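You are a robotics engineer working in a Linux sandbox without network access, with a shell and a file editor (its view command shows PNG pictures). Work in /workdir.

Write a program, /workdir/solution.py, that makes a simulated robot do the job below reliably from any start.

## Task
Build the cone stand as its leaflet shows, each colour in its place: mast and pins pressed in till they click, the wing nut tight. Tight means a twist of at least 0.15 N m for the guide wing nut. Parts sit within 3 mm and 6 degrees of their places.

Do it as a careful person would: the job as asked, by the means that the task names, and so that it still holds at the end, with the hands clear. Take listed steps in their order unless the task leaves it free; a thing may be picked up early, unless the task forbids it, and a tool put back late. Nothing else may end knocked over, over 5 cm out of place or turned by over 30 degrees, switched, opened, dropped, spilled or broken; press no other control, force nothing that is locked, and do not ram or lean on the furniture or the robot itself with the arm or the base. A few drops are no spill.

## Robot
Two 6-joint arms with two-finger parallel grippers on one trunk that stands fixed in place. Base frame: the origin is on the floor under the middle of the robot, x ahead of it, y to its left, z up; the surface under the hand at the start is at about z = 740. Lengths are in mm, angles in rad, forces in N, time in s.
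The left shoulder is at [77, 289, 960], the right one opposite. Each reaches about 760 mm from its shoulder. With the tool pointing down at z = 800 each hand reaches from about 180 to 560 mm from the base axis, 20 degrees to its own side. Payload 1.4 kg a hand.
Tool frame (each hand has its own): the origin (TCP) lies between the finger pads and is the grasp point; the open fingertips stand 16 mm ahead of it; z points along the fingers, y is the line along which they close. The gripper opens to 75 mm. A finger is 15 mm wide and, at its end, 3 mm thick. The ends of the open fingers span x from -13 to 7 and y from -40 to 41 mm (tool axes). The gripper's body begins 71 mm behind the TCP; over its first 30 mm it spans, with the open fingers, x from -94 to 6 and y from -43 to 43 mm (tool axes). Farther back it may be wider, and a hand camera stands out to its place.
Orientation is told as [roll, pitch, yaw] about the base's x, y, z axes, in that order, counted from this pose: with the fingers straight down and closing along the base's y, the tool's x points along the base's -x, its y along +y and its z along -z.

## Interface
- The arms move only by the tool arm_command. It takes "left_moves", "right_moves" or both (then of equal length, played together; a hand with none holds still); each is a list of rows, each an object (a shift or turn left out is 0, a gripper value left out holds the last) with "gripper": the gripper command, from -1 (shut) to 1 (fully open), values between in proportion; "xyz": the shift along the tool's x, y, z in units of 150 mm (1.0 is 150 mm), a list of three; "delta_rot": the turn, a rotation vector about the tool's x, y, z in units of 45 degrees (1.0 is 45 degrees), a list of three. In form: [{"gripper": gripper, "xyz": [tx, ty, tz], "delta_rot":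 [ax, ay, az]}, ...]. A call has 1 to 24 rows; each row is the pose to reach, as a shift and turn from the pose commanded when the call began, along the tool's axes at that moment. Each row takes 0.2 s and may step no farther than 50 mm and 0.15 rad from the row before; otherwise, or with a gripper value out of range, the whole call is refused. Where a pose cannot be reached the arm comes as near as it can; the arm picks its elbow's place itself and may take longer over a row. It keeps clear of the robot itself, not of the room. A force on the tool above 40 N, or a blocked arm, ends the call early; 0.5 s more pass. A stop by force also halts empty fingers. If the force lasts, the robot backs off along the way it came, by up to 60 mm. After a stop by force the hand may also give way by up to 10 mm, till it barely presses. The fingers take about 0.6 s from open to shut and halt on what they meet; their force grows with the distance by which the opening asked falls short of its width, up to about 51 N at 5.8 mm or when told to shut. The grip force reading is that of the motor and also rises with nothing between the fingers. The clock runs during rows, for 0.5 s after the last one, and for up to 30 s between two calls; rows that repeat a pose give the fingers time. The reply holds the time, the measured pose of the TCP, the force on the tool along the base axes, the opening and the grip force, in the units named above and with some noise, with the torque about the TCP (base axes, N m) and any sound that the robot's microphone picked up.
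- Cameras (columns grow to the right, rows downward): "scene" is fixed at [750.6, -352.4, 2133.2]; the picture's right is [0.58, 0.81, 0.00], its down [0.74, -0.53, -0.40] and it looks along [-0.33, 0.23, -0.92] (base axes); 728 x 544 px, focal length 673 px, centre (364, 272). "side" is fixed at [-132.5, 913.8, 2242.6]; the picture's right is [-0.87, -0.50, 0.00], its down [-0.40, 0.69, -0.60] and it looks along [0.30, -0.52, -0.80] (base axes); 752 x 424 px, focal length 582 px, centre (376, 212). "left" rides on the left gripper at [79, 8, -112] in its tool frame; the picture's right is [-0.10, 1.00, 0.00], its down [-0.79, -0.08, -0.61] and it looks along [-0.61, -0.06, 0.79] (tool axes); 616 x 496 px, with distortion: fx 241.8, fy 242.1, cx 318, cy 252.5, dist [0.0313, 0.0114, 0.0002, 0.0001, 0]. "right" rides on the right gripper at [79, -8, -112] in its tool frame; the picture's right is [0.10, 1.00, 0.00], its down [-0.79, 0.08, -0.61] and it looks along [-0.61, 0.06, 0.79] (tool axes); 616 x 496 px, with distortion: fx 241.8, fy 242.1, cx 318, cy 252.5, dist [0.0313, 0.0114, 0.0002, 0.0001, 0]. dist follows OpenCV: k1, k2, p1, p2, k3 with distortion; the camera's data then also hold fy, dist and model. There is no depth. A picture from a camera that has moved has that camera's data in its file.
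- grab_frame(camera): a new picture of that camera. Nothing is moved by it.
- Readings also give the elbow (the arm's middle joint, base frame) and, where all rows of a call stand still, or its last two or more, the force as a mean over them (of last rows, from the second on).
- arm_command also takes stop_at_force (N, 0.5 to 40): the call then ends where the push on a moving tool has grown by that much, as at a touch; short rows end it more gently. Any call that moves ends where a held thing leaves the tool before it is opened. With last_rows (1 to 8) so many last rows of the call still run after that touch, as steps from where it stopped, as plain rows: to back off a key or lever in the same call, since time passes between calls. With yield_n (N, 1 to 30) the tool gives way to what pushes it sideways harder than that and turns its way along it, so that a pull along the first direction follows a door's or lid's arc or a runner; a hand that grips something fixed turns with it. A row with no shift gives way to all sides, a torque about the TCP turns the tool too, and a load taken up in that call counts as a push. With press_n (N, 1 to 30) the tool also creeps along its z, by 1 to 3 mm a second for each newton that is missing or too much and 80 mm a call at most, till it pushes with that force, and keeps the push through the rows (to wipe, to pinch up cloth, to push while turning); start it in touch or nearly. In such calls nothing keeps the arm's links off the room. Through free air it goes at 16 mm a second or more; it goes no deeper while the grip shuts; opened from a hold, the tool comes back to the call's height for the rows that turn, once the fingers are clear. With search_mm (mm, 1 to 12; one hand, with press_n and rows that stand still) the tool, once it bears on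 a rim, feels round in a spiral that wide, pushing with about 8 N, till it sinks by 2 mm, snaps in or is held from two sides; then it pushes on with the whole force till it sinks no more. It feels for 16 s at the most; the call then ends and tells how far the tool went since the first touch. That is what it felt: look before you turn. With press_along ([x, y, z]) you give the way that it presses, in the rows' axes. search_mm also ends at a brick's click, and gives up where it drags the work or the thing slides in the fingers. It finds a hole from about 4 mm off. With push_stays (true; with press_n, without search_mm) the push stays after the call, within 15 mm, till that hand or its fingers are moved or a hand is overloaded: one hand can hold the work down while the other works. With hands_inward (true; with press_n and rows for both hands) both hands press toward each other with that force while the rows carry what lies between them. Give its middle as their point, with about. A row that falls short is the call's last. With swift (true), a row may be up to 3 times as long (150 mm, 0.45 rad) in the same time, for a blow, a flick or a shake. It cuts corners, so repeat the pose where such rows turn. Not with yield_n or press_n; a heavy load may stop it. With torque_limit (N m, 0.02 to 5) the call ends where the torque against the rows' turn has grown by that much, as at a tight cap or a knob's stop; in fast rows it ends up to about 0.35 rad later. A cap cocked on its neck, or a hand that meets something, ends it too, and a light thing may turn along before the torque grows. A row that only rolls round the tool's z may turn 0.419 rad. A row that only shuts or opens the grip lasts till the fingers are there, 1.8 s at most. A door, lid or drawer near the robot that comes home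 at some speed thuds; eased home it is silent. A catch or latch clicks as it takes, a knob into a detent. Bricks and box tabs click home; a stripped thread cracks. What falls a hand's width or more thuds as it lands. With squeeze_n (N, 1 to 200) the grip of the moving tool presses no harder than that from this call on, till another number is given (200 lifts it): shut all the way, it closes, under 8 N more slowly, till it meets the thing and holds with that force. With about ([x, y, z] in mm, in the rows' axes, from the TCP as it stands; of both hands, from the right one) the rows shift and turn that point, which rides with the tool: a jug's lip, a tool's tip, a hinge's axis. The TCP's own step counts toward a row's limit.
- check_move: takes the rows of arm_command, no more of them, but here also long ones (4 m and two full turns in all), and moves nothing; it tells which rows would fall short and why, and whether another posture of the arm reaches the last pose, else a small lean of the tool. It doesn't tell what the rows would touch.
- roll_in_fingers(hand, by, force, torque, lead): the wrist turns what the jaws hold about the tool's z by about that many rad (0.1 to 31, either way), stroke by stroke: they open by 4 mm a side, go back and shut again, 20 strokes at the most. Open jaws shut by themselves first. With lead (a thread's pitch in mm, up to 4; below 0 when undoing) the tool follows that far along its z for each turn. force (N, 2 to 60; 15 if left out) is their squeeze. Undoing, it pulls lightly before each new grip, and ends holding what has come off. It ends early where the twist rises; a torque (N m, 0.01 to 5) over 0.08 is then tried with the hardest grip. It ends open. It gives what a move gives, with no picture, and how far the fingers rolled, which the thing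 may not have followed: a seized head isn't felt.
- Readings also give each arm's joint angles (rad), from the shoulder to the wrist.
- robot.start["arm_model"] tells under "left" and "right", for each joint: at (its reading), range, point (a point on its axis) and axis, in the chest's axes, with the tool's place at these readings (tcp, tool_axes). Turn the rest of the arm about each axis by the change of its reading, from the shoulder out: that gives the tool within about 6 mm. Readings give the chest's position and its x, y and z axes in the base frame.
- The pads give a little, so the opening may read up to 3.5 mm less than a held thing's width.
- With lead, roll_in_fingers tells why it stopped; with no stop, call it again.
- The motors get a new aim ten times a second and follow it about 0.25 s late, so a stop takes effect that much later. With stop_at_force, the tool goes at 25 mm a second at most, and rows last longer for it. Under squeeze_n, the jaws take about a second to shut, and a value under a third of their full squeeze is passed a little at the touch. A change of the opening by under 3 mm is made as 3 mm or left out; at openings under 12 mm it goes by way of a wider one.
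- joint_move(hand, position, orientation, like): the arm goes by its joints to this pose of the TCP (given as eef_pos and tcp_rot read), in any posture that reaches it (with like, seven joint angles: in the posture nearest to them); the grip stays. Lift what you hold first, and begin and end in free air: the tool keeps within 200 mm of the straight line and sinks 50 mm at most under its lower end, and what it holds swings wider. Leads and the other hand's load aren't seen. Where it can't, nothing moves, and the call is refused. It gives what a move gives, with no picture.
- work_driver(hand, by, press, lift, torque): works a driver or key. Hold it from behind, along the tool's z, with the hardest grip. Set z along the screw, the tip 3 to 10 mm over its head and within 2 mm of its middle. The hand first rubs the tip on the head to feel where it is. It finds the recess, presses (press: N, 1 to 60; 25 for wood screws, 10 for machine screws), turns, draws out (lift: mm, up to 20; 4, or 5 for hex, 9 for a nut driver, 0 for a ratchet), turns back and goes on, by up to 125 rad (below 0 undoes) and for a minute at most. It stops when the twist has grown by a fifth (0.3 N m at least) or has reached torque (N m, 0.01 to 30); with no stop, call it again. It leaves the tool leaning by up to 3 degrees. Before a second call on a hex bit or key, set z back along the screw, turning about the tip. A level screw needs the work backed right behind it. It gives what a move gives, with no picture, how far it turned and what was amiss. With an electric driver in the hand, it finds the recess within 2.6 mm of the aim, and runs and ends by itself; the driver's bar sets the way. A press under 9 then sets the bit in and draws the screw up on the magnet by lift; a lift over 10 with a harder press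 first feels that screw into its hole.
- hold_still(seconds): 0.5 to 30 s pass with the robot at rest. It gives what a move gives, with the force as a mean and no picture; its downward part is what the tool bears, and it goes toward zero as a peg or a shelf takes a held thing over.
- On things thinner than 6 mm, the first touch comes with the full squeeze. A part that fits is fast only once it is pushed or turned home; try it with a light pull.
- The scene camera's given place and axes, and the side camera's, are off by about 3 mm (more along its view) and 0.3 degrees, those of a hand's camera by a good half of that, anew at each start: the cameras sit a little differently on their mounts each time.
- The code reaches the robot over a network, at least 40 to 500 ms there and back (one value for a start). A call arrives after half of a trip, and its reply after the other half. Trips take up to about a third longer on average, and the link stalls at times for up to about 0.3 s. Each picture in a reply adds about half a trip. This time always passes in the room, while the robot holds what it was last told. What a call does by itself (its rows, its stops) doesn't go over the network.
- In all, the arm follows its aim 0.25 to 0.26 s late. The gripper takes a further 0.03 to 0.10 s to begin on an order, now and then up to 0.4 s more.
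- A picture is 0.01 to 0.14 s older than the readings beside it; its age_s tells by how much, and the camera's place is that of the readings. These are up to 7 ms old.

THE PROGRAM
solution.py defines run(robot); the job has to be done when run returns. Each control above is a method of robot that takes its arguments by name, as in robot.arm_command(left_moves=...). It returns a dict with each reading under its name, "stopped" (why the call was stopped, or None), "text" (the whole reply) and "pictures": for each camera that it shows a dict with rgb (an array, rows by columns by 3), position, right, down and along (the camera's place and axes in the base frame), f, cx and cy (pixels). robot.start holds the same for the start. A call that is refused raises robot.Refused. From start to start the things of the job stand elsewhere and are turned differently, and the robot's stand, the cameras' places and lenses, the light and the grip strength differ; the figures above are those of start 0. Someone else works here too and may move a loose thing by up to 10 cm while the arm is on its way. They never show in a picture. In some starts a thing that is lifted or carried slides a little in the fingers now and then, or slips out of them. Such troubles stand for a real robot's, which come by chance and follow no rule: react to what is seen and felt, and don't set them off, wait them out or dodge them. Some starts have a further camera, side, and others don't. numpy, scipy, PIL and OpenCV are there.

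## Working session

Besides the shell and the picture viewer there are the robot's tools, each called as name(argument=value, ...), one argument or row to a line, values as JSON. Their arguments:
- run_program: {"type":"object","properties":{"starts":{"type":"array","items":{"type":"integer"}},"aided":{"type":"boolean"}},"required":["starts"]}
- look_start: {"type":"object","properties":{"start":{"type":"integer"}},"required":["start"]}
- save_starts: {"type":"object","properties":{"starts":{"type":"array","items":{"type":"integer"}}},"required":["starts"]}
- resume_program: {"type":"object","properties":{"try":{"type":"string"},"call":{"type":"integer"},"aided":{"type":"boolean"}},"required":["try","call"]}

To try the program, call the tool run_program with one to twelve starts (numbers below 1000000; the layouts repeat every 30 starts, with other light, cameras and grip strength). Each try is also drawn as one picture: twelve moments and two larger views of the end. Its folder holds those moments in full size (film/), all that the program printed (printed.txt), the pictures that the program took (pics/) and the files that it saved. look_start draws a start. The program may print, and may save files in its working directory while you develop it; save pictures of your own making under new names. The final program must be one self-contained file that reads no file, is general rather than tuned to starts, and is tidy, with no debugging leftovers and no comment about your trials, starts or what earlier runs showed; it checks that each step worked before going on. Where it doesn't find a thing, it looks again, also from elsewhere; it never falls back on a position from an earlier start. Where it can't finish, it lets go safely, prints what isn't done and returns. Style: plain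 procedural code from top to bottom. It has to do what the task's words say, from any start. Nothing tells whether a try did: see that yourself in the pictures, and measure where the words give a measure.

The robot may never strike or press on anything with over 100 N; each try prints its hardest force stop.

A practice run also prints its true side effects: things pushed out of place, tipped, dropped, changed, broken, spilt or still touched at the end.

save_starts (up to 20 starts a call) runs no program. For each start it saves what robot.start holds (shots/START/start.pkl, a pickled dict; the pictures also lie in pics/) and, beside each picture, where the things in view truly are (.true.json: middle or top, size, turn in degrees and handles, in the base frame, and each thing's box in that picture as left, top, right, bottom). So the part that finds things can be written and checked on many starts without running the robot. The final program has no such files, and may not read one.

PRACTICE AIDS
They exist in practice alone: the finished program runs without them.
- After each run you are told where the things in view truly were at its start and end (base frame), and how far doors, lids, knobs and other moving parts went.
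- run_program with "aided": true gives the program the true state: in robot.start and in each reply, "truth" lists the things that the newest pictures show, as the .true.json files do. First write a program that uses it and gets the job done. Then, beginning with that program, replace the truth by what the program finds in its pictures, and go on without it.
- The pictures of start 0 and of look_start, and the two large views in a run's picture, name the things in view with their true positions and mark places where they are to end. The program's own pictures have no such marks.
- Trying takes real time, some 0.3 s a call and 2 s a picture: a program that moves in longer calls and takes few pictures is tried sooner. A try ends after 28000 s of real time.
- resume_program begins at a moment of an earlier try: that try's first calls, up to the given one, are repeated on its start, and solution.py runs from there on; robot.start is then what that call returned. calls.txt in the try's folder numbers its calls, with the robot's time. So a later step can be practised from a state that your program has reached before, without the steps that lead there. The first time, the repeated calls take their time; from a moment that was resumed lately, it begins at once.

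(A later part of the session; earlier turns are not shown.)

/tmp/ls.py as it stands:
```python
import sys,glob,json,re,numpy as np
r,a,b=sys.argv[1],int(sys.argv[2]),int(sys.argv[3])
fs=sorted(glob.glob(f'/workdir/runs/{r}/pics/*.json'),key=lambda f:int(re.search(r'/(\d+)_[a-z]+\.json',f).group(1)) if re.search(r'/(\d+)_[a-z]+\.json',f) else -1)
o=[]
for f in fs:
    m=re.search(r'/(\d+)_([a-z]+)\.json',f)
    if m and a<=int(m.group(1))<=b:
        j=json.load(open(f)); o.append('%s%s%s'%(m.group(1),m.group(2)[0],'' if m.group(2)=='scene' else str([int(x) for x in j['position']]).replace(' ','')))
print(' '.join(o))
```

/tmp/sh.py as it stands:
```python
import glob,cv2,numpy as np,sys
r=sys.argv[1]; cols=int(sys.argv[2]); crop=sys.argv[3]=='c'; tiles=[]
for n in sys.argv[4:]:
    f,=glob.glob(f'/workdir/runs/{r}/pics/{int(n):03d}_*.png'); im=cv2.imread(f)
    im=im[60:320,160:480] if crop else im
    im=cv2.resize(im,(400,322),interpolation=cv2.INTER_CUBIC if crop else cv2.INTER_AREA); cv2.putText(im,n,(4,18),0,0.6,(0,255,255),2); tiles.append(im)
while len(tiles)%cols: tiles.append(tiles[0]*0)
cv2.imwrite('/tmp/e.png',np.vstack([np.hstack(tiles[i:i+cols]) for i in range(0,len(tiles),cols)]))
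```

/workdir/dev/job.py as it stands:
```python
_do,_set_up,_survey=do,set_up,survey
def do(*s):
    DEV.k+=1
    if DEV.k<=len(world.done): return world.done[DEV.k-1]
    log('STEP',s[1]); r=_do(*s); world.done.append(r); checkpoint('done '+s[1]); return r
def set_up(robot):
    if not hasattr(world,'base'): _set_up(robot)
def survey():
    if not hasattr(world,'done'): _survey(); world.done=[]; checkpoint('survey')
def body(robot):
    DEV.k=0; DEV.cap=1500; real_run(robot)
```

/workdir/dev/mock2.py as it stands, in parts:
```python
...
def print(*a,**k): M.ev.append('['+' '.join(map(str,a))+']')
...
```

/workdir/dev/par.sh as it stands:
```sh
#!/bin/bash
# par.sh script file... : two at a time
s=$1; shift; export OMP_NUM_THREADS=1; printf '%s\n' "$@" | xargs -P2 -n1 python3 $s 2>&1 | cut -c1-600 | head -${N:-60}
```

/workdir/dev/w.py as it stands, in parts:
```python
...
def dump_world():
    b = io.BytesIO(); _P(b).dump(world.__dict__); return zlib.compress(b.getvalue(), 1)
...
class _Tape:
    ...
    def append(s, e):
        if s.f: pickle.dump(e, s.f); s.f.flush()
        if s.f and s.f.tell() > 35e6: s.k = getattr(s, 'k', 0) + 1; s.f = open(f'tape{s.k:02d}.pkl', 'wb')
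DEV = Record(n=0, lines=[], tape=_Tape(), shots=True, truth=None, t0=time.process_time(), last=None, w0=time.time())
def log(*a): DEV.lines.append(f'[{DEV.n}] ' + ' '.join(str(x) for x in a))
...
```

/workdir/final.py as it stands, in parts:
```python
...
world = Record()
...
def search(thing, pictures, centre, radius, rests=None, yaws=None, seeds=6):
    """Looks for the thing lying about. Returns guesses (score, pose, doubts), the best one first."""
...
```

View /tmp/e.png

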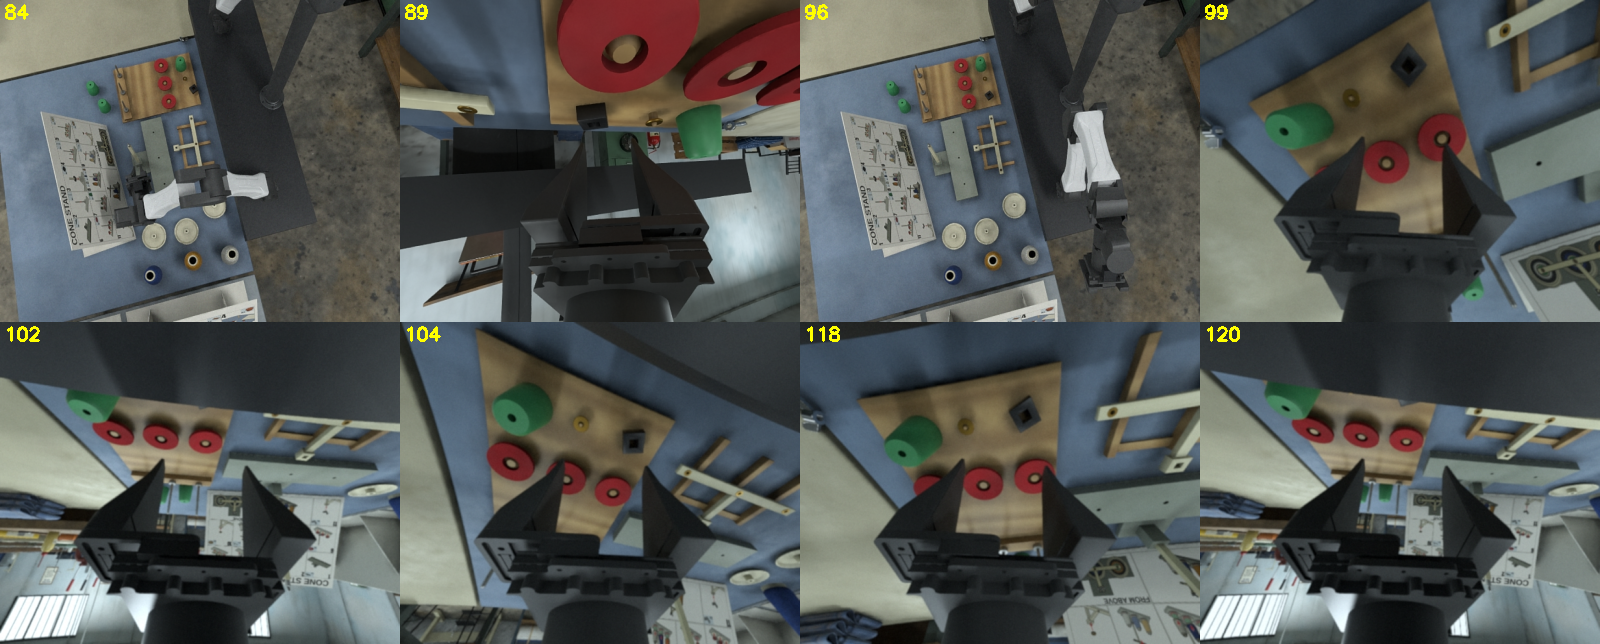

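run_program(
  starts=[212],
  aided=true,
)

```text
start 212: the program ran to its end; ended at 397 s after 190 calls; force stops 0; side effects: cs pin0 is still touched; picture: runs/055_start212/film.png
truly, at the start (base frame, mm): stand base middle [528.0, -34.0, 762.0], turned -87.0 degrees; cone dish middle [320.0, 174.0, 748.0], turned -103.0 degrees; felt pad middle [415.0, -263.0, 760.0], turned 180.0 degrees; cone holder middle [271.0, -319.0, 765.0], turned -61.0 degrees; topstitch cone middle [457.0, 334.0, 798.0], turned -179.0 degrees; cone dish middle [442.0, 200.0, 748.0], turned -178.0 degrees; felt pad middle [415.0, -335.0, 760.0], turned 180.0 degrees; cone holder middle [692.0, -429.0, 765.0], turned -110.0 degrees; topstitch cone middle [682.0, 193.0, 798.0], turned 68.0 degrees; cone dish middle [549.0, 246.0, 748.0], turned 90.0 degrees; felt pad middle [415.0, -407.0, 760.0], turned 180.0 degrees; cone holder middle [487.0, -251.0, 773.0], turned 163.0 degrees; topstitch cone middle [332.0, 312.0, 798.0], turned -168.0 degrees; mast collar middle [306.0, -181.0, 747.0], turned 66.0 degrees; thread guide middle [370.0, -33.0, 758.0], turned -94.0 degrees; brass washer middle [335.0, -335.0, 758.0], turned 180.0 degrees
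truly, at the end (base frame, mm): stand base middle [528.0, -34.0, 762.0], turned -87.0 degrees; cone dish middle [320.0, 174.0, 748.0], turned -103.0 degrees; felt pad middle [415.0, -263.0, 760.0], turned 180.0 degrees; cone holder middle [271.0, -319.0, 765.0], turned -61.0 degrees; topstitch cone middle [457.0, 334.0, 798.0], turned -179.0 degrees; cone dish middle [442.0, 200.0, 748.0], turned -178.0 degrees; felt pad middle [415.0, -335.0, 760.0], turned -180.0 degrees; cone holder middle [692.0, -429.0, 765.0], turned -110.0 degrees; topstitch cone middle [682.0, 193.0, 798.0], turned 68.0 degrees; cone dish middle [549.0, 246.0, 748.0], turned 90.0 degrees; felt pad middle [415.0, -407.0, 760.0], turned -180.0 degrees; cone holder middle [487.0, -251.0, 773.0], turned 163.0 degrees; topstitch cone middle [332.0, 312.0, 798.0], turned -168.0 degrees; mast collar middle [572.0, -32.0, 792.0], turned 92.0 degrees; thread guide middle [370.0, -33.0, 758.0], turned -94.0 degrees; brass washer middle [335.0, -335.0, 758.0], turned -180.0 degrees
mast: the mast does not show its ends
^^^^^^^^^
  File "solution.py", line 1413, in glide
    return play(arm, np.vstack([joints, joints[-1]]), **options)
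  File "solution.py", line 1372, in play
    reply = command(arm, np.array(commands), opening, **options)
  File "solution.py", line 1334, in command
    reply = note(world.robot.arm_command(**{arm.hand + '_moves': rows_for(arm, commands, opening)}, **options))
                 ~~~~~~~~~~~~~~~~~~~~~~~^^^^^^^^^^^^^^^^^^^^^^^^^^^^^^^^^^^^^^^^^^^^^^^^^^^^^^^^^^^^^^^^^^^^^^
  File "solution.py", line 2959, in call
    if DEV.n > getattr(DEV, 'cap', 1150): raise RuntimeError('call cap')
                                          ^^^^^^^^^^^^^^^^^^^^^^^^^^^^^^
RuntimeError: call cap
```

```bash
cd /workdir; cp old/solution_054.py solution.py; sed -n '/CONFIRM mast/,/CONFIRM collar/p' runs/055_start212/log.txt | sed 's/  */ /g' | cut -c1-190 | head -70; grep -n "rel \|sink" runs/055_start212/log.txt | head -12 | cut -c1-150
```

```text
[107] CONFIRM mast 0.88/59 0.14 [ 0.1 -0. -0.4] [ 0.1 0.6 -0.7] [0.47 0.35 0.58 0.2 1.09 1.15]
[107] CHECKPOINT done mast cpu 28 wall 226 MB 212
[107] STEP collar
[108] fit scene mast:0.73/49
[108] PLAN collar ('left', 9, '1.2', '[ 310.4 -177.5 756.8] [179.9 45. 79.8]')
[109] l 12 t 274.6 [401.8, -141.9, 836.6] F [-0.3, 1.9, -2.7] M [-0.09, -0.03, 0.08] w 42.4 0.1
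[110] l 11 t 277.4 [307.3, -166.8, 804.5] F [0.4, -0.3, 1.9] M [0.11, -0.01, 0.03] w 42.4 0.1
[111] fit left coll:0.81/80
[111] moved [ 0.2 0.1 -0.2] [-0. 0. -0.] [0.19 0.33 0.2 0.19 0.16 0.32]
[112] l 4 t 279.0 [302.7, -182.1, 784.1] F [-2.4, 4.6, 1.3] M [0.02, 0.02, -0.07] w 42.4 0.1
[113] fit left coll:0.80/76
[113] moved [-0.3 0.5 0.2] [-0. 0. -0.] [0.16 0.3 0.17 0.19 0.16 0.31]
[114] l 3 t 280.4 [302.7, -192.0, 776.2] F [-2.3, 4.1, 1.4] M [0.06, 0.0, 0.01] w 42.4 0.1
[114] off [1.77 2.43 0.58]
[115] l 2 t 281.4 [301.1, -194.4, 775.4] F [-1.7, 3.3, 1.5] M [0.02, -0.03, 0.01] w 42.4 0.0
[115] off [ 0.28 0.1 -0.33]
[115] off [0.3 0.3 0.1] [0. 0.1 0. ]
[116] l 1 {'squeeze_n': 12} t 283.4 [301.1, -196.6, 776.4] F [-1.2, 3.6, 1.6] M [0.01, 0.01, -0.02] w 25.8 7.7
[117] l 5 t 284.9 [303.0, -195.9, 790.9] F [-0.9, 1.0, -1.9] M [-0.06, -0.04, 0.03] w 25.8 7.8
[118] fit left coll:0.84/87
[118] in hand [ 0.9 0.1 -1.1] [-0.2 0.1 0.3] [0.58 0.24 0.21 0.58 0.58 0.75]
[118] STOP [ 395. -180. 740.] [ 0. 0. 30.]
[119] l 10 t 291.1 [379.9, -190.1, 797.7] F [-2.7, 4.4, 1.2] M [0.06, 0.02, -0.05] w 25.8 8.0
[120] fit left coll:0.84/85 pin:0.39/13
[120] in hand [ 0.8 0.1 -1.1] [-0.2 0.1 0.2] [0.61 0.21 0.21 0.49 0.61 0.72]
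[121] l 5 t 292.9 [382.9, -189.9, 785.1] F [-0.8, -0.3, 2.1] M [0.04, 0.01, 0.01] w 25.8 7.7
[122] l 4 t 294.3 [381.4, -191.0, 777.9] F [-2.5, 3.2, 2.6] M [0.1, 0.06, 0.02] w 25.8 8.0
[123] l 3 t 295.5 [381.1, -191.1, 778.9] F [0.0, 0.6, 0.9] M [0.03, 0.02, 0.02] w 25.8 7.5
[124] l 1 t 296.5 [381.0, -191.2, 778.9] F [0.0, 0.3, 0.2] M [-0.02, 0.02, 0.01] w 33.8 0.0
[125] l 7 t 298.5 [369.0, -166.2, 806.5] F [2.1, -4.1, -2.2] M [0.02, 0.07, 0.02] w 33.8 0.0
[126] l 13 t 301.6 [505.5, 170.1, 1041.4] F [4.3, -1.7, 1.7] M [-0.02, -0.09, -0.05] w 33.8 0.3
[127] l 13 t 304.8 [313.9, 402.6, 1158.2] F [1.5, -0.6, 3.4] M [0.06, -0.06, -0.01] w 33.8 0.1
[128] r 14 t 308.3 [395.8, -286.8, 964.4] F [-2.4, -0.9, 0.1] M [-0.03, 0.04, -0.02] w 75.0 0.1
[129] r 13 t 311.5 [355.4, -148.9, 797.8] F [0.6, -0.4, 1.1] M [-0.05, 0.05, -0.02] w 75.0 0.1
[130] fit right dish:0.37/46
[130] fit right coll:0.87/106
[131] r 20 t 317.0 [411.1, -155.6, 796.6] F [-0.3, 0.7, 2.1] M [-0.07, 0.02, -0.06] w 75.0 0.1
[132] fit right base:0.80/248 boar:0.82/16 rack:0.76/330 guid:0.85/342 mast:0.81/70 hold:0.83/111 dish:0.80/93 dish:0.90/7 dish:0.86/72 gold:0.82/50 blue:0.81/70 whit:0.74/113 pin:0.76/15 pa
[132] home collar 0.73 gain 0.07 [ 0.2 -0.13 -0.19 -0.36 1.25 0.04]
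[132] fit right coll:0.83/112
[133] fit scene 
[133] PLAN collar ('right', 10, '1.1', '[ 387.8 -184.1 756. ] [-179.5 50.1 -163.2]')
[134] r 9 t 320.3 [360.5, -190.6, 772.7] F [1.0, -1.0, 1.5] M [-0.02, 0.11, 0.05] w 42.0 0.2
[135] fit right coll:0.83/80
[135] moved [-0.2 -0.2 -0.1] [-0.6 -0.7 0.8] [0.45 0.26 0.23 0.77 0.96 0.93]
[136] r 4 t 322.0 [375.1, -189.2, 753.6] F [-2.0, 0.5, 3.3] M [-0.11, 0.06, 0.01] w 42.0 0.1
[137] fit right coll:0.83/77 pin:0.55/33
[137] moved [-0.2 0. -0.1] [-0.4 -0.9 1. ] [0.41 0.23 0.18 0.63 0.84 0.85]
[138] r 3 t 323.4 [387.6, -184.3, 747.6] F [0.7, -0.3, 4.6] M [-0.02, 0.11, 0.0] w 42.0 0.0
[138] off [-0.31 0.13 1.23]
[138] off [-0.8 0.2 -1. ] [ 0.1 -0. 0.1]
[139] r 1 {'squeeze_n': 12} t 325.4 [388.7, -184.3, 747.8] F [-2.8, -0.5, 1.5] M [0.05, -0.06, -0.02] w 25.4 8.3
[140] r 4 t 326.8 [390.0, -183.9, 763.2] F [0.8, 2.0, -3.7] M [0.06, -0.08, 0.02] w 25.4 8.0
[141] fit right coll:0.78/53
[141] in hand [ 1.4 -0.1 0.7] [ 0.1 -0.2 -0.5] [0.66 0.24 0.27 0.59 0.97 0.76]
[142] r 20 t 331.8 [568.1, -40.6, 1009.9] F [-3.7, -3.0, -1.9] M [-0.08, 0.01, -0.01] w 25.4 8.1
[143] fit right coll:0.72/62
[143] in hand [ 1.1 -0. 0.8] [ 0.2 -1. -0.6] [0.67 0.22 0.27 0.51 0.96 0.75]
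[143] rel [-2.79 -0.7 56.15] [1.04 0.3 0.47 0.53 0.98 1.22]
[143] off [-2.17 -0.77 3.14]
[144] r 2 t 332.9 [572.6, -41.3, 1005.8] F [2.6, 1.9, 2.1] M [-0.09, 0.04, -0.04] w 25.4 7.2
[144] off [ 1.24 0.39 -0.65]
[145] fit right coll:0.77/84
[145] in hand [1.1 0. 1.4] [ 0.2 -0.2 -0.6] [0.68 0.22 0.2 0.46 0.84 0.74]
[145] rel [ 1.78 -1.25 52.19] [1.01 0.28 0.41 0.47 0.86 1.17]
[145] off [ 2.42 -1.18 3.18]
[146] r 2 t 334.1 [569.3, -39.5, 1000.2] F [1.8, 1.2, 0.1] M [-0.02, -0.02, 0.0] w 25.4 8.4
[146] off [ 0.07 -1.02 -2.73]
[147] r 2 t 335.1 [569.2, -37.9, 1004.6] F [-0.2, -0.6, -2.1] M [-0.03, 0.0, 0.01] w 25.4 7.8
[147] off [0.23 0.71 1.87]
127:[86] rel [ 0.1  -1.76 51.68] [1.21 0.26 0.43 0.18 0.64 0.73]
133:[88] rel [-1.84  0.33 41.36] [1.23 0.24 0.41 0.17 0.67 0.73]
145:[93]    sink [-0.36 -0.16 32.02]
149:[96]    sink [-5.3  -1.38 15.53]
153:[99]    sink [-0.8   0.4  14.96]
221:[143] rel [-2.79 -0.7  56.15] [1.04 0.3  0.47 0.53 0.98 1.22]
227:[145] rel [ 1.78 -1.25 52.19] [1.01 0.28 0.41 0.47 0.86 1.17]
236:[149]    sink [-5.22 -1.62 37.84]
238:[150]    sink [-2.   -0.06 31.3 ]
240:[151]    sink [-1.31  0.03 21.72]
242:[152]    sink [-0.75  0.5  14.91]
244:[153]    sink [-1.22 -0.05  3.67]
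```

```bash
cd /workdir; sed -n '/^def error_terms/,/^def true_joints/p' src/c_vision.py; sed -n '/^def fit(/,/^def search/p' src/c_vision.py | head -230; grep -n "^def " src/c_vision.py | tr '\n' ' '
```

```text
def error_terms(arm, q):
    """What each row of an arm's errors is multiplied by: offset, sag, play, the rest."""
    return np.stack([1 + 0 * q, weight_torques(arm.hand, q), -arm.slack + 0 * q, 1 + 0 * q], -2)


def true_joints(arm, q):
def fit(pictures, things=None, trial=False):
    """Fits the filter to pictures of one moment, unless it is a trial.
    Returns for each thing how well and how much it was seen."""
    things = known() if things is None else things
    sights = [sight for picture in pictures for sight in sights_of(picture, [t for t in things if t.kind not in ROUGH])]
    if not sights:
        return {}
    rows = np.vstack([sight.rows for sight in sights])
    prior = rows @ world.cov @ rows.T
    for i, sight in enumerate(sights):
        sight.block = slice(6 * i, 6 * i + 6)
        trace(sight)
        prior[sight.block, sight.block] += sight_floor(sight)
        sight.spread = np.sqrt(np.sum(sight.moves @ prior[sight.block, sight.block] * sight.moves, 1)).clip(0.5, 5)
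        sight.trusted = True
    scales = [scale for scale in (1, 0.6, 0.35, 0.2) if scale * max(sight.spread.max() for sight in sights) > 0.8] + [0, 0]
    for last, scale in enumerate(scales, 1 - len(scales)):
        for sight in sights:
            trace(sight)
            sight.kernel = np.maximum(scale * sight.spread, 0.55)[:, None]
            offsets, strengths = edge_peaks(sight.picture, sight.pixels, sight.normals, int(2 * sight.kernel.max() + 1.5))
            sight.offsets = offsets + (sight.moves @ sight.step)[:, None]
            sight.merits = np.clip((strengths - 3) / 10, 0, 1) * strengths / np.maximum(strengths[:, :1], 1e-6)
        for _ in range(3):
            certainty, pull = np.zeros(prior.shape), np.zeros(len(prior))
            for sight in sights:
                odds = sight.merits * np.exp(-0.5 * ((sight.offsets - (sight.moves @ sight.step)[:, None]) / sight.kernel) ** 2)
                odds /= odds.sum(1, keepdims=True) + 0.1
                sight.quality = odds.sum(1) @ sight.weights / (sight.weights.sum() + 1e-6)
                sight.trusted &= last < 0 or sight.quality > 0.33
                weights = sight.trusted * 0.3 * sight.weights / sight.kernel[:, 0] ** 2
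                certainty[sight.block, sight.block] = sight.moves.T @ (sight.moves * (weights * odds.sum(1))[:, None])
                pull[sight.block] = sight.moves.T @ (weights * np.sum(odds * sight.offsets, 1))
            system = np.eye(len(prior)) + certainty @ prior
            lever = np.linalg.solve(system, pull)
            for sight in sights:
                sight.step = prior[sight.block] @ lever
    if not trial:
        gain = world.cov @ rows.T
        correct(gain @ lever)
        world.cov -= gain @ np.linalg.solve(system, certainty) @ gain.T
        world.cov = (world.cov + world.cov.T) / 2
    verdicts = {}
    for picture in pictures:
        picture.pose, picture.sights = pose(picture.camera), [sight for sight in sights if sight.picture is picture]
    for sight in sights:
        good, amount = verdicts.get(sight.thing, (0, 0))
        verdicts[sight.thing] = (good + sight.quality * sight.weights.sum(), amount + sight.weights.sum())
    return {thing: (good / (amount + 1e-6), amount) for thing, (good, amount) in verdicts.items()}


# ---------------------------------------------------------------- searching

def floor_under(points, without=None):
    """The height of the table, or of the deck that lies on it, under these points."""
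    height = np.full(points.shape[:-1], TABLE)
    for thing in known():
        if thing.model.deck and thing is not without:
            half_x, half_y, top = thing.model.deck
            local = apply(inverse(pose(thing)), points)
            height = np.where((abs(local[..., X]) < half_x) & (abs(local[..., Y]) < half_y), TABLE + top, height)
    return height


def laid_down(thing, poses):
    """The poses, raised or lowered till the thing touches what is under it."""
    skin = apply(poses, thing.model.skin)
    floor = TABLE if thing.model.deck or thing.kind in ROUGH else floor_under(skin, thing)
    return shift(z=np.max(floor - skin[..., Z], -1) - 30 * (thing.kind == 'table')) @ poses


def on_table(points, beyond=0.0):
    local = apply(inverse(pose(known('table')[0])), points)
    return (abs(local[..., X] - 415) < 407 + beyond) & (abs(local[..., Y] + 437) < 429 + beyond)


def search(thing, pictures, centre, radius, rests=None, yaws=None, seeds=6):
12:def doubt(along, about): 17:def reserve(sigmas): 24:def add_frame(local, sigmas, parent=None, **fields): 30:def add_thing(kind, local=None, sigmas=np.zeros(6), parent=None): 38:def known(*kinds): 42:def put(thing, local, sigmas, parent=None): 49:def loosen(thing, sigmas, about=np.eye(4)): 55:def error_terms(arm, q): 60:def true_joints(arm, q): 64:def readings_for(arm, joints): 70:def true_links(arm, joints): 74:def joints_at(arm, T): 79:def pose(frame): 87:def sway(frame): 102:def correct(change): 110:def tie(thing, rows): 116:def attach(thing, parent, alike=np.eye(4)): 123:def assume(thing, other, local, sigmas, about=np.eye(4)): 133:def put_seen(thing, T, sigmas, camera): 144:def note_joints(arm, q): 157:def note(reply): 172:def given_pose(data): 179:def set_up(robot): 222:def project(picture, points): 230:def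 read_at(image, pixels): 235:def in_sight(picture, points, pixels): 240:def hidden_by(thing, eyes, points, shrink): 255:def robot_balls(arm): 262:def robot_depth(picture): 276:def tints(rgb): 281:def balance(picture): 305:def develop(name, data): 320:def photograph(*names): 324:def oddness(picture): 335:def likeness(picture, colour, blur=0): 353:def grain(picture, blur=0): 365:def outline(shape, eye, stride=1): 384:def in_lots(function, poses): 389:def colour_match(picture, shape, poses, blur=0, most=60): 409:def edge_match(picture, shape, poses, blur=0): 424:def mark_taken(picture, things): 443:def blur_for(picture, place, spread): 449:def match(pictures, shape, poses, spread=0.0): 458:def climb(score, spread, rounds=6, count=120): 470:def root(cov): 475:def nudge(rows, step): 480:def aim_roughly(picture): 500:def home_in(thing, pictures, sigmas, about=np.eye(4)): 521:def edge_peaks(picture, pixels, normals, reach): 538:def trace(sight): 552:def sights_of(picture, things): 580:def sight_floor(sight): 595:def fit(pictures, things=None, trial=False): 648:def floor_under(points, without=None): 659:def laid_down(thing, poses): 666:def on_table(points, beyond=0.0): 671:def search(thing, pictures, centre, radius, rests=None, yaws=None, seeds=6): 713:def mismatch(shape, A, B): 718:def settle_guess(thing, pictures, T, rest, height, pitch): 
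```

```bash
cd /workdir; cat > /tmp/z.py <<'EOF'
import glob,cv2,numpy as np,sys
tiles=[]
for a in sys.argv[1:]:
    r,n,c=a.split(':'); cx,cy,h=map(int,c.split(','))
    f,=glob.glob(f'/workdir/runs/{r}/pics/{int(n):03d}_*.png'); im=cv2.imread(f)[max(cy-h,0):cy+h,cx-h:cx+h]
    im=(255*(cv2.resize(im,(400,400),interpolation=cv2.INTER_CUBIC)/255.)**0.6).astype(np.uint8); cv2.putText(im,n,(4,18),0,0.6,(0,255,255),2); tiles.append(im)
while len(tiles)%4: tiles.append(tiles[0]*0)
cv2.imwrite('/tmp/e.png',np.vstack([np.hstack(tiles[i:i+4]) for i in range(0,len(tiles),4)]))
EOF
R=054_start212; python3 /tmp/z.py $R:186:325,95,50 $R:207:325,95,50 $R:235:320,190,60 $R:166:320,220,50 $R:171:320,220,50 $R:176:320,200,50 $R:190:320,200,50 $R:204:320,200,50; python3 /tmp/ls.py 055_start212 135 165; sed -n '/^def note_joints/,/^def note(/p;/^def aim_roughly/,/^def edge_peaks/p;/^def sight_floor/,/^def fit/p' src/c_vision.py
```

```text
137l[339,-34,821] 139l[334,-50,802] 145l[334,-64,807] 147l[319,-67,811] 158r[441,-213,884] 161r[324,-257,827] 162s 164r[232,-239,792]
def note_joints(arm, q):
    """Takes in a reading of the joints. What is known of the arm's lesser errors fades as it moves."""
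    moved_by = q - arm.q
    arm.slack = np.clip(arm.slack + moved_by / PLAY, -1, 1)
    kept = np.exp(-np.linalg.norm(moved_by) / 0.6 - np.minimum(abs(moved_by) / (0.5 * DEG), 1) * 0.1)
    rest = slice(arm.slot.stop - 6, arm.slot.stop)
    arm.errors[3] *= kept
    world.cov[rest] *= kept[:, None]
    world.cov[:, rest] *= kept
    world.cov[rest, rest] += np.diag((1 - kept ** 2) * ARM_DOUBT[3] ** 2)
    arm.q, arm.lead = q, arm.lead - moved_by


def note(reply):
def aim_roughly(picture):
    """Finds the pose of a camera that may be off by many pixels."""
    rows = sway(picture.camera)
    spread = root(rows @ world.cov @ rows.T)
    angle = np.linalg.norm(spread[3:5]) + np.linalg.norm(spread[:2]) / 400
    if angle * picture.lens.f[0] < 5:
        return
    mark_taken(picture, ())
    marks = [(thing, inverse(picture.pose) @ pose(thing)) for thing in known()
             if thing.kind not in ('table', 'pin', 'washer', 'nut') and thing.model.paint]

    def score(steps, scale):
        cameras = picture.pose @ inverse(step_pose(steps))
        return sum(match([picture], thing.model, cameras @ view, 0.6 * scale * angle * np.linalg.norm(view[:3, 3]))
                   for thing, view in marks)

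    nudge(rows, climb(score, spread, rounds=7, count=200)[0])
    picture.pose = pose(picture.camera)


def home_in(thing, pictures, sigmas, about=np.eye(4)):
    """If the thing matches the pictures clearly better close by, moves it there and loosens its pose.
    Returns the best match."""
    start = pose(thing) @ about
    for picture in pictures:
        mark_taken(picture, ())
    reach = np.linalg.norm(sigmas[:3]) + 0.5 * np.linalg.norm(sigmas[3:]) * thing.model.radius

    def score(steps, scale):
        return (match(pictures, thing.model, start @ step_pose(steps) @ inverse(about), 0.4 * reach * scale)
                - 0.004 * np.sum(np.square(steps / (sigmas + 1e-9)), 1))

    step, best = climb(score, np.diag(sigmas), rounds=8)
    gain = best - score(np.zeros((1, 6)), 0.06)[0]
    log('  home', thing.kind, '%.2f gain %.2f' % (best, gain), step / doubt(1, 1))
    if gain > 0.08:
        thing.local = thing.local @ about @ step_pose(step) @ inverse(about)
        loosen(thing, 0.6 * sigmas, about)
    return best


def edge_peaks(picture, pixels, normals, reach):
def sight_floor(sight):
    """The doubt that stays however many samples agree, since light and blur shift whole edges."""
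    centre = sight.samples[:, :3].mean(0)
    ray = centre - inverse(sight.view)[:3, 3]
    distance = np.linalg.norm(ray)
    spread = sight.pixels - sight.pixels.mean(0)
    size, width = np.sqrt(np.mean(spread ** 2)) + 1, np.mean(abs(np.sum(spread * sight.normals, 1))) + 1
    axes = shift(*centre)
    axes[:3, :3] = np.linalg.svd(ray[None])[2][::-1].T
    axes[:3, X] *= np.linalg.det(axes[:3, :3])
    across = distance / sight.picture.lens.f[0]
    floor = carry_over(inverse(axes)) * 0.2 * np.array([across, across, distance / width, 2 / size, 2 / size, 0.7 / size])
    return floor @ floor.T


def fit(pictures, things=None, trial=False):
```

View /tmp/e.png

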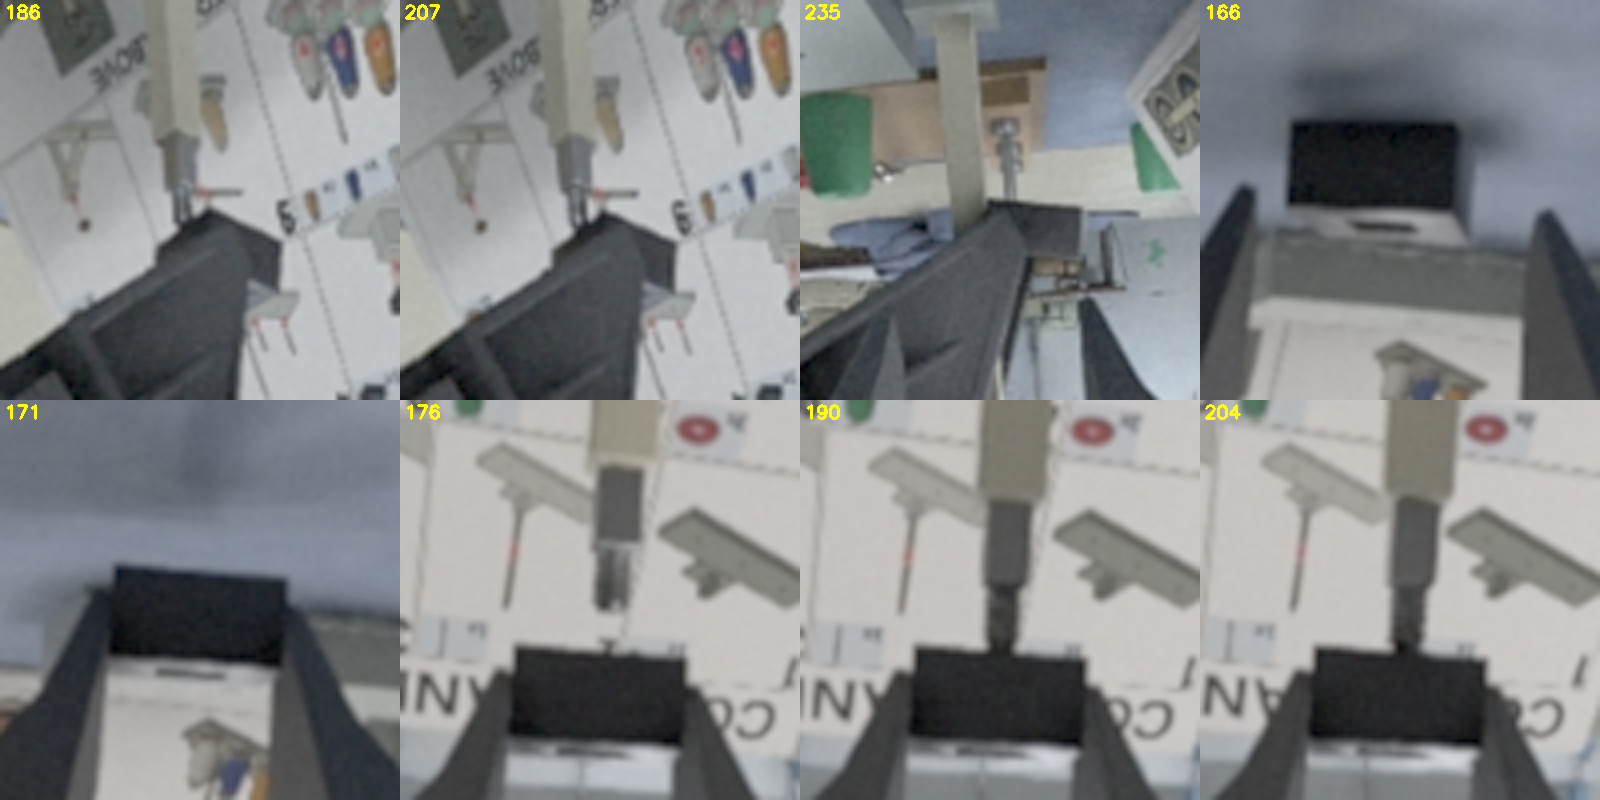

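```bash
cd /workdir; python3 /tmp/ls.py 054_start212 134 171;  python3 /tmp/ls.py 055_start212 134 175; python3 /tmp/sh.py 054_start212 4 f 148 158 161 164; cp /tmp/e.png /tmp/e1.png;  python3 /tmp/sh.py 055_start212 4 f 147 158 161 164; python3 -c "
import cv2,numpy as np
cv2.imwrite('/tmp/e.png',np.vstack([cv2.imread('/tmp/e1.png'),cv2.imread('/tmp/e.png')]))"
```

```text
134l[575,121,854] 135s 138l[337,-32,817] 140l[334,-50,803] 146l[334,-64,808] 148l[309,-69,814] 158r[361,-229,892] 161r[291,-132,829] 162s 164r[220,-238,791] 166r[237,-231,777] 171r[250,-228,783]
134s 137l[339,-34,821] 139l[334,-50,802] 145l[334,-64,807] 147l[319,-67,811] 158r[441,-213,884] 161r[324,-257,827] 162s 164r[232,-239,792] 166r[246,-235,772] 170r[261,-230,779] 172r[432,-52,1031] 174r[436,-52,1026]
```

View /tmp/e.png

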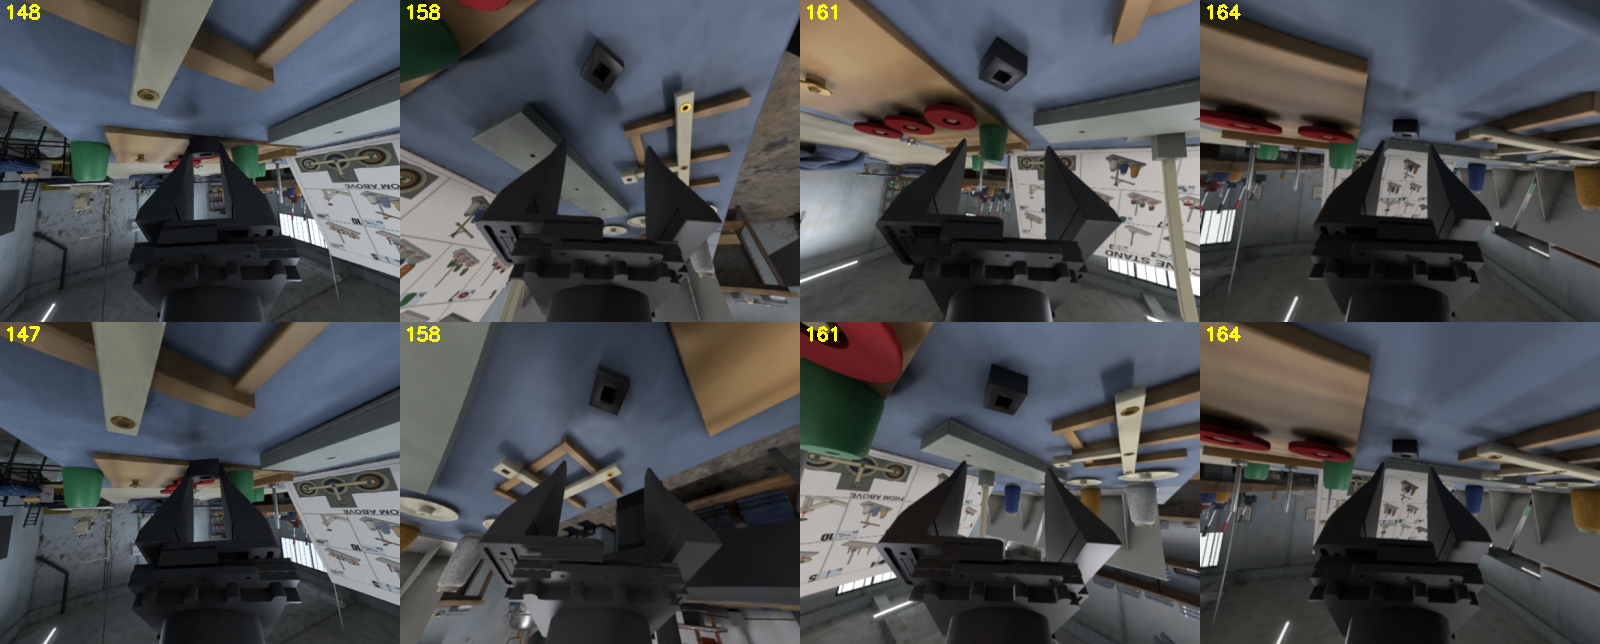

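```bash
cd /workdir; R=054_start212; S=055_start212; python3 /tmp/z.py $R:164:316,210,50 $R:166:316,220,50 $R:171:316,220,50 $R:176:316,200,50 $S:164:316,210,50 $S:166:316,220,50 $S:170:316,220,50 $S:174:316,200,50
```

```text
(no output)
```

View /tmp/e.png

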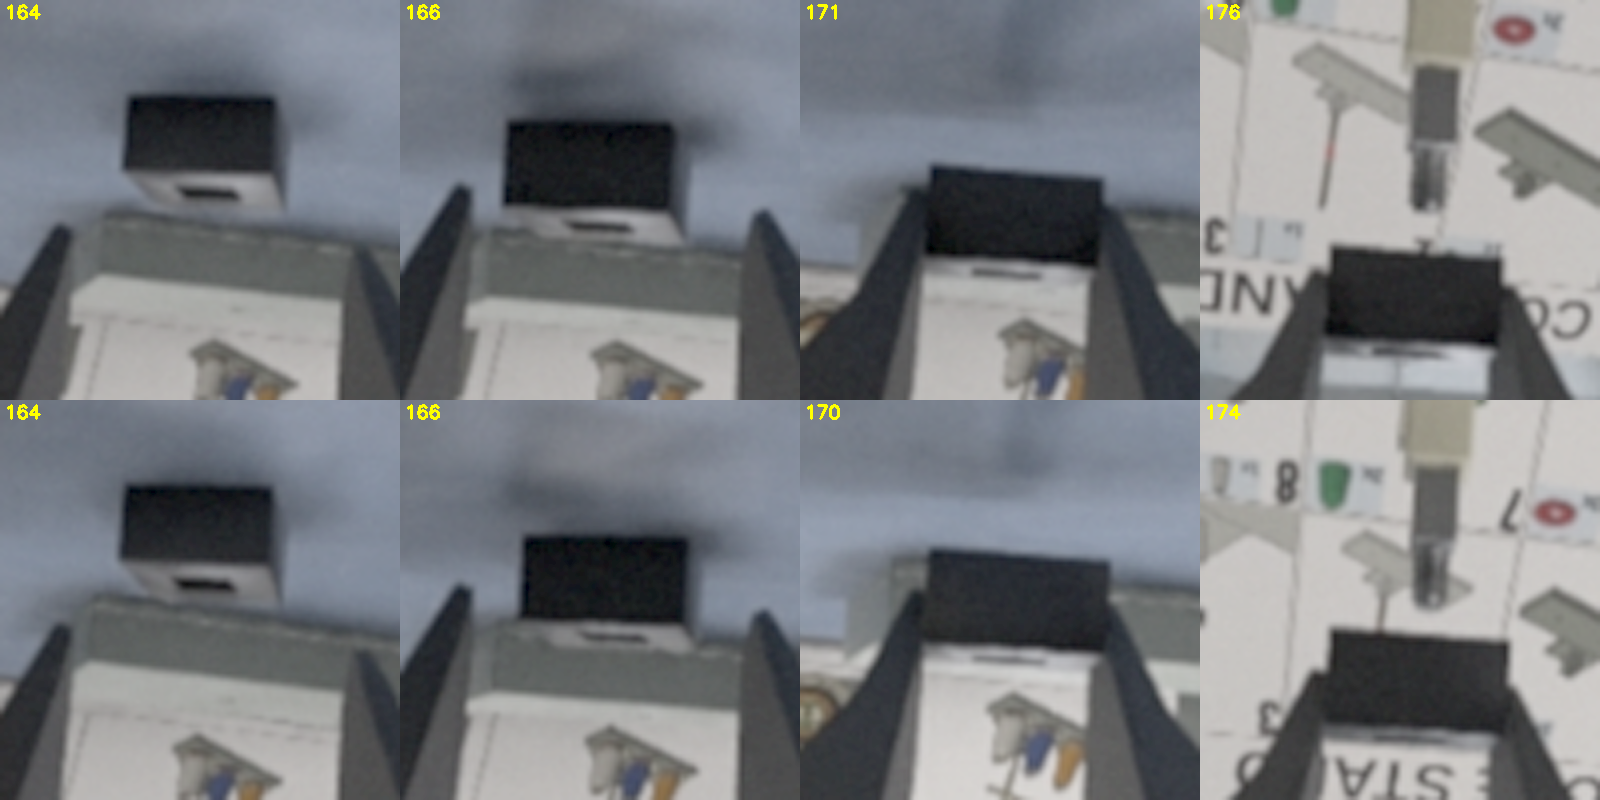

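```bash
cd /workdir; cat > /tmp/st.py <<'EOF'
import glob,re,collections
jobs=[];c=collections.Counter()
for f in sorted(glob.glob('/workdir/runs/0[45]*_start*/log.txt')):
    L=open(f).read(); r=f.split('/')[-2]
    for m in re.finditer(r'CHECKPOINT pivoted(.*?)(CONFIRM collar|TROUBLE)',L,re.S):
        c[m.group(1).count('in hand')]+=1
        if m.group(1).count('in hand'): print(r,[int(float(x)) for x in re.findall(r'sink \[.*?([-\d.]+) *\]',m.group(1))])
    if r[:3]=='053':
        for m in re.finditer(r'\[(\d+)\] STEP (\w+)(.*?)\[(\d+)\] CHECKPOINT (done|trouble)',L,re.S):
            rel=re.findall(r'\[(\d+)\] rel',m.group(3).split('stop')[0])
            if len(rel)>2: jobs.append(f'{r}:{int(m.group(1))+1}:{rel[2]}:{m.group(2)}')
print(c); print(collections.Counter(j.split(':')[-1] for j in jobs)); open('/tmp/jobs.txt','w').write('\n'.join(jobs))
EOF
python3 /tmp/st.py; grep -n "def load_world" -B14 -A14 dev/w.py | cut -c1-200
```

```text
044_start11 [48, 48, 42, 38, 23, 13, 6, -1]
047_start142 [49, 48, 46, 44, 47, 46, 47, 48, 48, 45, 40, 26, 13, 4, -1]
051_start173 [46, 45, 44, 41, 37, 29, 15, 8, 1, -2]
053_start208 [67, 84, 55, 49, 48, 58, 58, 60, 60, 55, 55, 53, 52, 49, 44, 43, 47, 43, 37, 29, 16, 7, 0, -1]
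Counter({0: 49, 1: 1, 2: 1, 3: 1, 11: 1})
Counter({'pin': 13, 'dish': 9, 'collar': 5, 'pad': 3, 'guide': 3, 'washer': 3})
5-np.set_printoptions(precision=2, suppress=True, linewidth=200)
6-class _P(pickle.Pickler):
7-    def persistent_id(s, o):
8-        if o is Record: return 'Record'
9-        if o is world.robot: return 'robot'
10-        if isinstance(o, Record):
11-            for k, m in MODELS.items():
12-                if o is m: return 'M' + k
13-    def reducer_override(s, o):
14-        return (Record, (), o.__dict__) if isinstance(o, Record) else NotImplemented
15-class _U(pickle.Unpickler):
16-    def persistent_load(s, i): return Record if i == 'Record' else s.robot if i == 'robot' else MODELS[i[1:]]
17-def dump_world():
18-    b = io.BytesIO(); _P(b).dump(world.__dict__); return zlib.compress(b.getvalue(), 1)
19:def load_world(data, robot):
20-    u = _U(io.BytesIO(zlib.decompress(data))); u.robot = robot; world.__dict__.clear(); world.__dict__.update(u.load())
21-class _Tape:
22-    f = None
23-    def append(s, e):
24-        if s.f: pickle.dump(e, s.f); s.f.flush()
25-        if s.f and s.f.tell() > 35e6: s.k = getattr(s, 'k', 0) + 1; s.f = open(f'tape{s.k:02d}.pkl', 'wb')
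26-DEV = Record(n=0, lines=[], tape=_Tape(), shots=True, truth=None, t0=time.process_time(), last=None, w0=time.time())
27-def log(*a): DEV.lines.append(f'[{DEV.n}] ' + ' '.join(str(x) for x in a))
28-def checkpoint(name=''):
29-    open(f'ck_{DEV.n:04d}.bin', 'wb').write(dump_world()); log('CHECKPOINT', name, 'cpu %.0f wall %.0f' % (time.process_time() - DEV.t0, time.time() - DEV.w0), 'MB', __import__('resource').getrusag
30-def flush():
31-    open('log.txt', 'w').write('\n'.join(DEV.lines) + '\n')
32-class Spy:
33-    def __init__(s, r): s.r, s.start, s.Refused = r, r.start, r.Refused
```

```bash
cd /workdir; mkdir -p /tmp/w; cat > /tmp/dw.py <<'EOF'
import sys,glob,re; sys.path.insert(0,'/workdir/dev'); import rp
real_run=run; exec(open('/workdir/dev/job.py').read())
r,n0,n1,kind=sys.argv[1].split(':'); n0,n1=int(n0),int(n1)
def watch(arm):
    world.who=arm.hand; open(f'/workdir/runs/{r}/wk_{DEV.n:04d}.bin','wb').write(dump_world()); print(f'/workdir/runs/{r}/wk_{DEV.n:04d}.bin',kind); raise Done
c=max(f for f in glob.glob(f'/workdir/runs/{r}/ck_*.bin') if int(f[-8:-4])<n0 and re.search(r'^\[%d\] CHECKPOINT (done|survey|trouble)'%int(f[-8:-4]),open(f'/workdir/runs/{r}/log.txt').read(),re.M))
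t=ck(c); t.tape=t.tape[:n1-t.first]; DEV.shots=False; DEV.lines.clear(); checkpoint=lambda *a:None
try: body(world.robot)
except Done: pass
EOF
touch runs/053_start200/x && rm runs/053_start200/x; time SRC=/workdir/old/src_053 dev/par.sh /tmp/dw.py $(grep -v "pin\|dish" /tmp/jobs.txt; grep pin /tmp/jobs.txt | head -5; grep dish /tmp/jobs.txt | head -3) | tee /tmp/wk.txt
```

```text
/workdir/runs/053_start201/wk_0088.bin collar
/workdir/runs/053_start201/wk_0400.bin pad
/workdir/runs/053_start201/wk_0723.bin guide
/workdir/runs/053_start201/wk_0803.bin washer
/workdir/runs/053_start203/wk_0747.bin washer
/workdir/runs/053_start204/wk_0102.bin collar
/workdir/runs/053_start204/wk_0819.bin washer
/workdir/runs/053_start206/wk_0424.bin pad
/workdir/runs/053_start206/wk_0465.bin pad
/workdir/runs/053_start206/wk_0768.bin guide
/workdir/runs/053_start207/wk_0100.bin collar
/workdir/runs/053_start208/wk_0102.bin collar
/workdir/runs/053_start208/wk_0804.bin guide
/workdir/runs/053_start210/wk_0092.bin collar
/workdir/runs/053_start200/wk_0160.bin pin
/workdir/runs/053_start201/wk_0178.bin pin
/workdir/runs/053_start202/wk_0207.bin pin
/workdir/runs/053_start203/wk_0169.bin pin
/workdir/runs/053_start203/wk_0245.bin pin
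/workdir/runs/053_start202/wk_0296.bin dish
/workdir/runs/053_start202/wk_0340.bin dish
/workdir/runs/053_start202/wk_0397.bin dish
real	0m24.620s
user	0m42.839s
sys	0m2.693s
```

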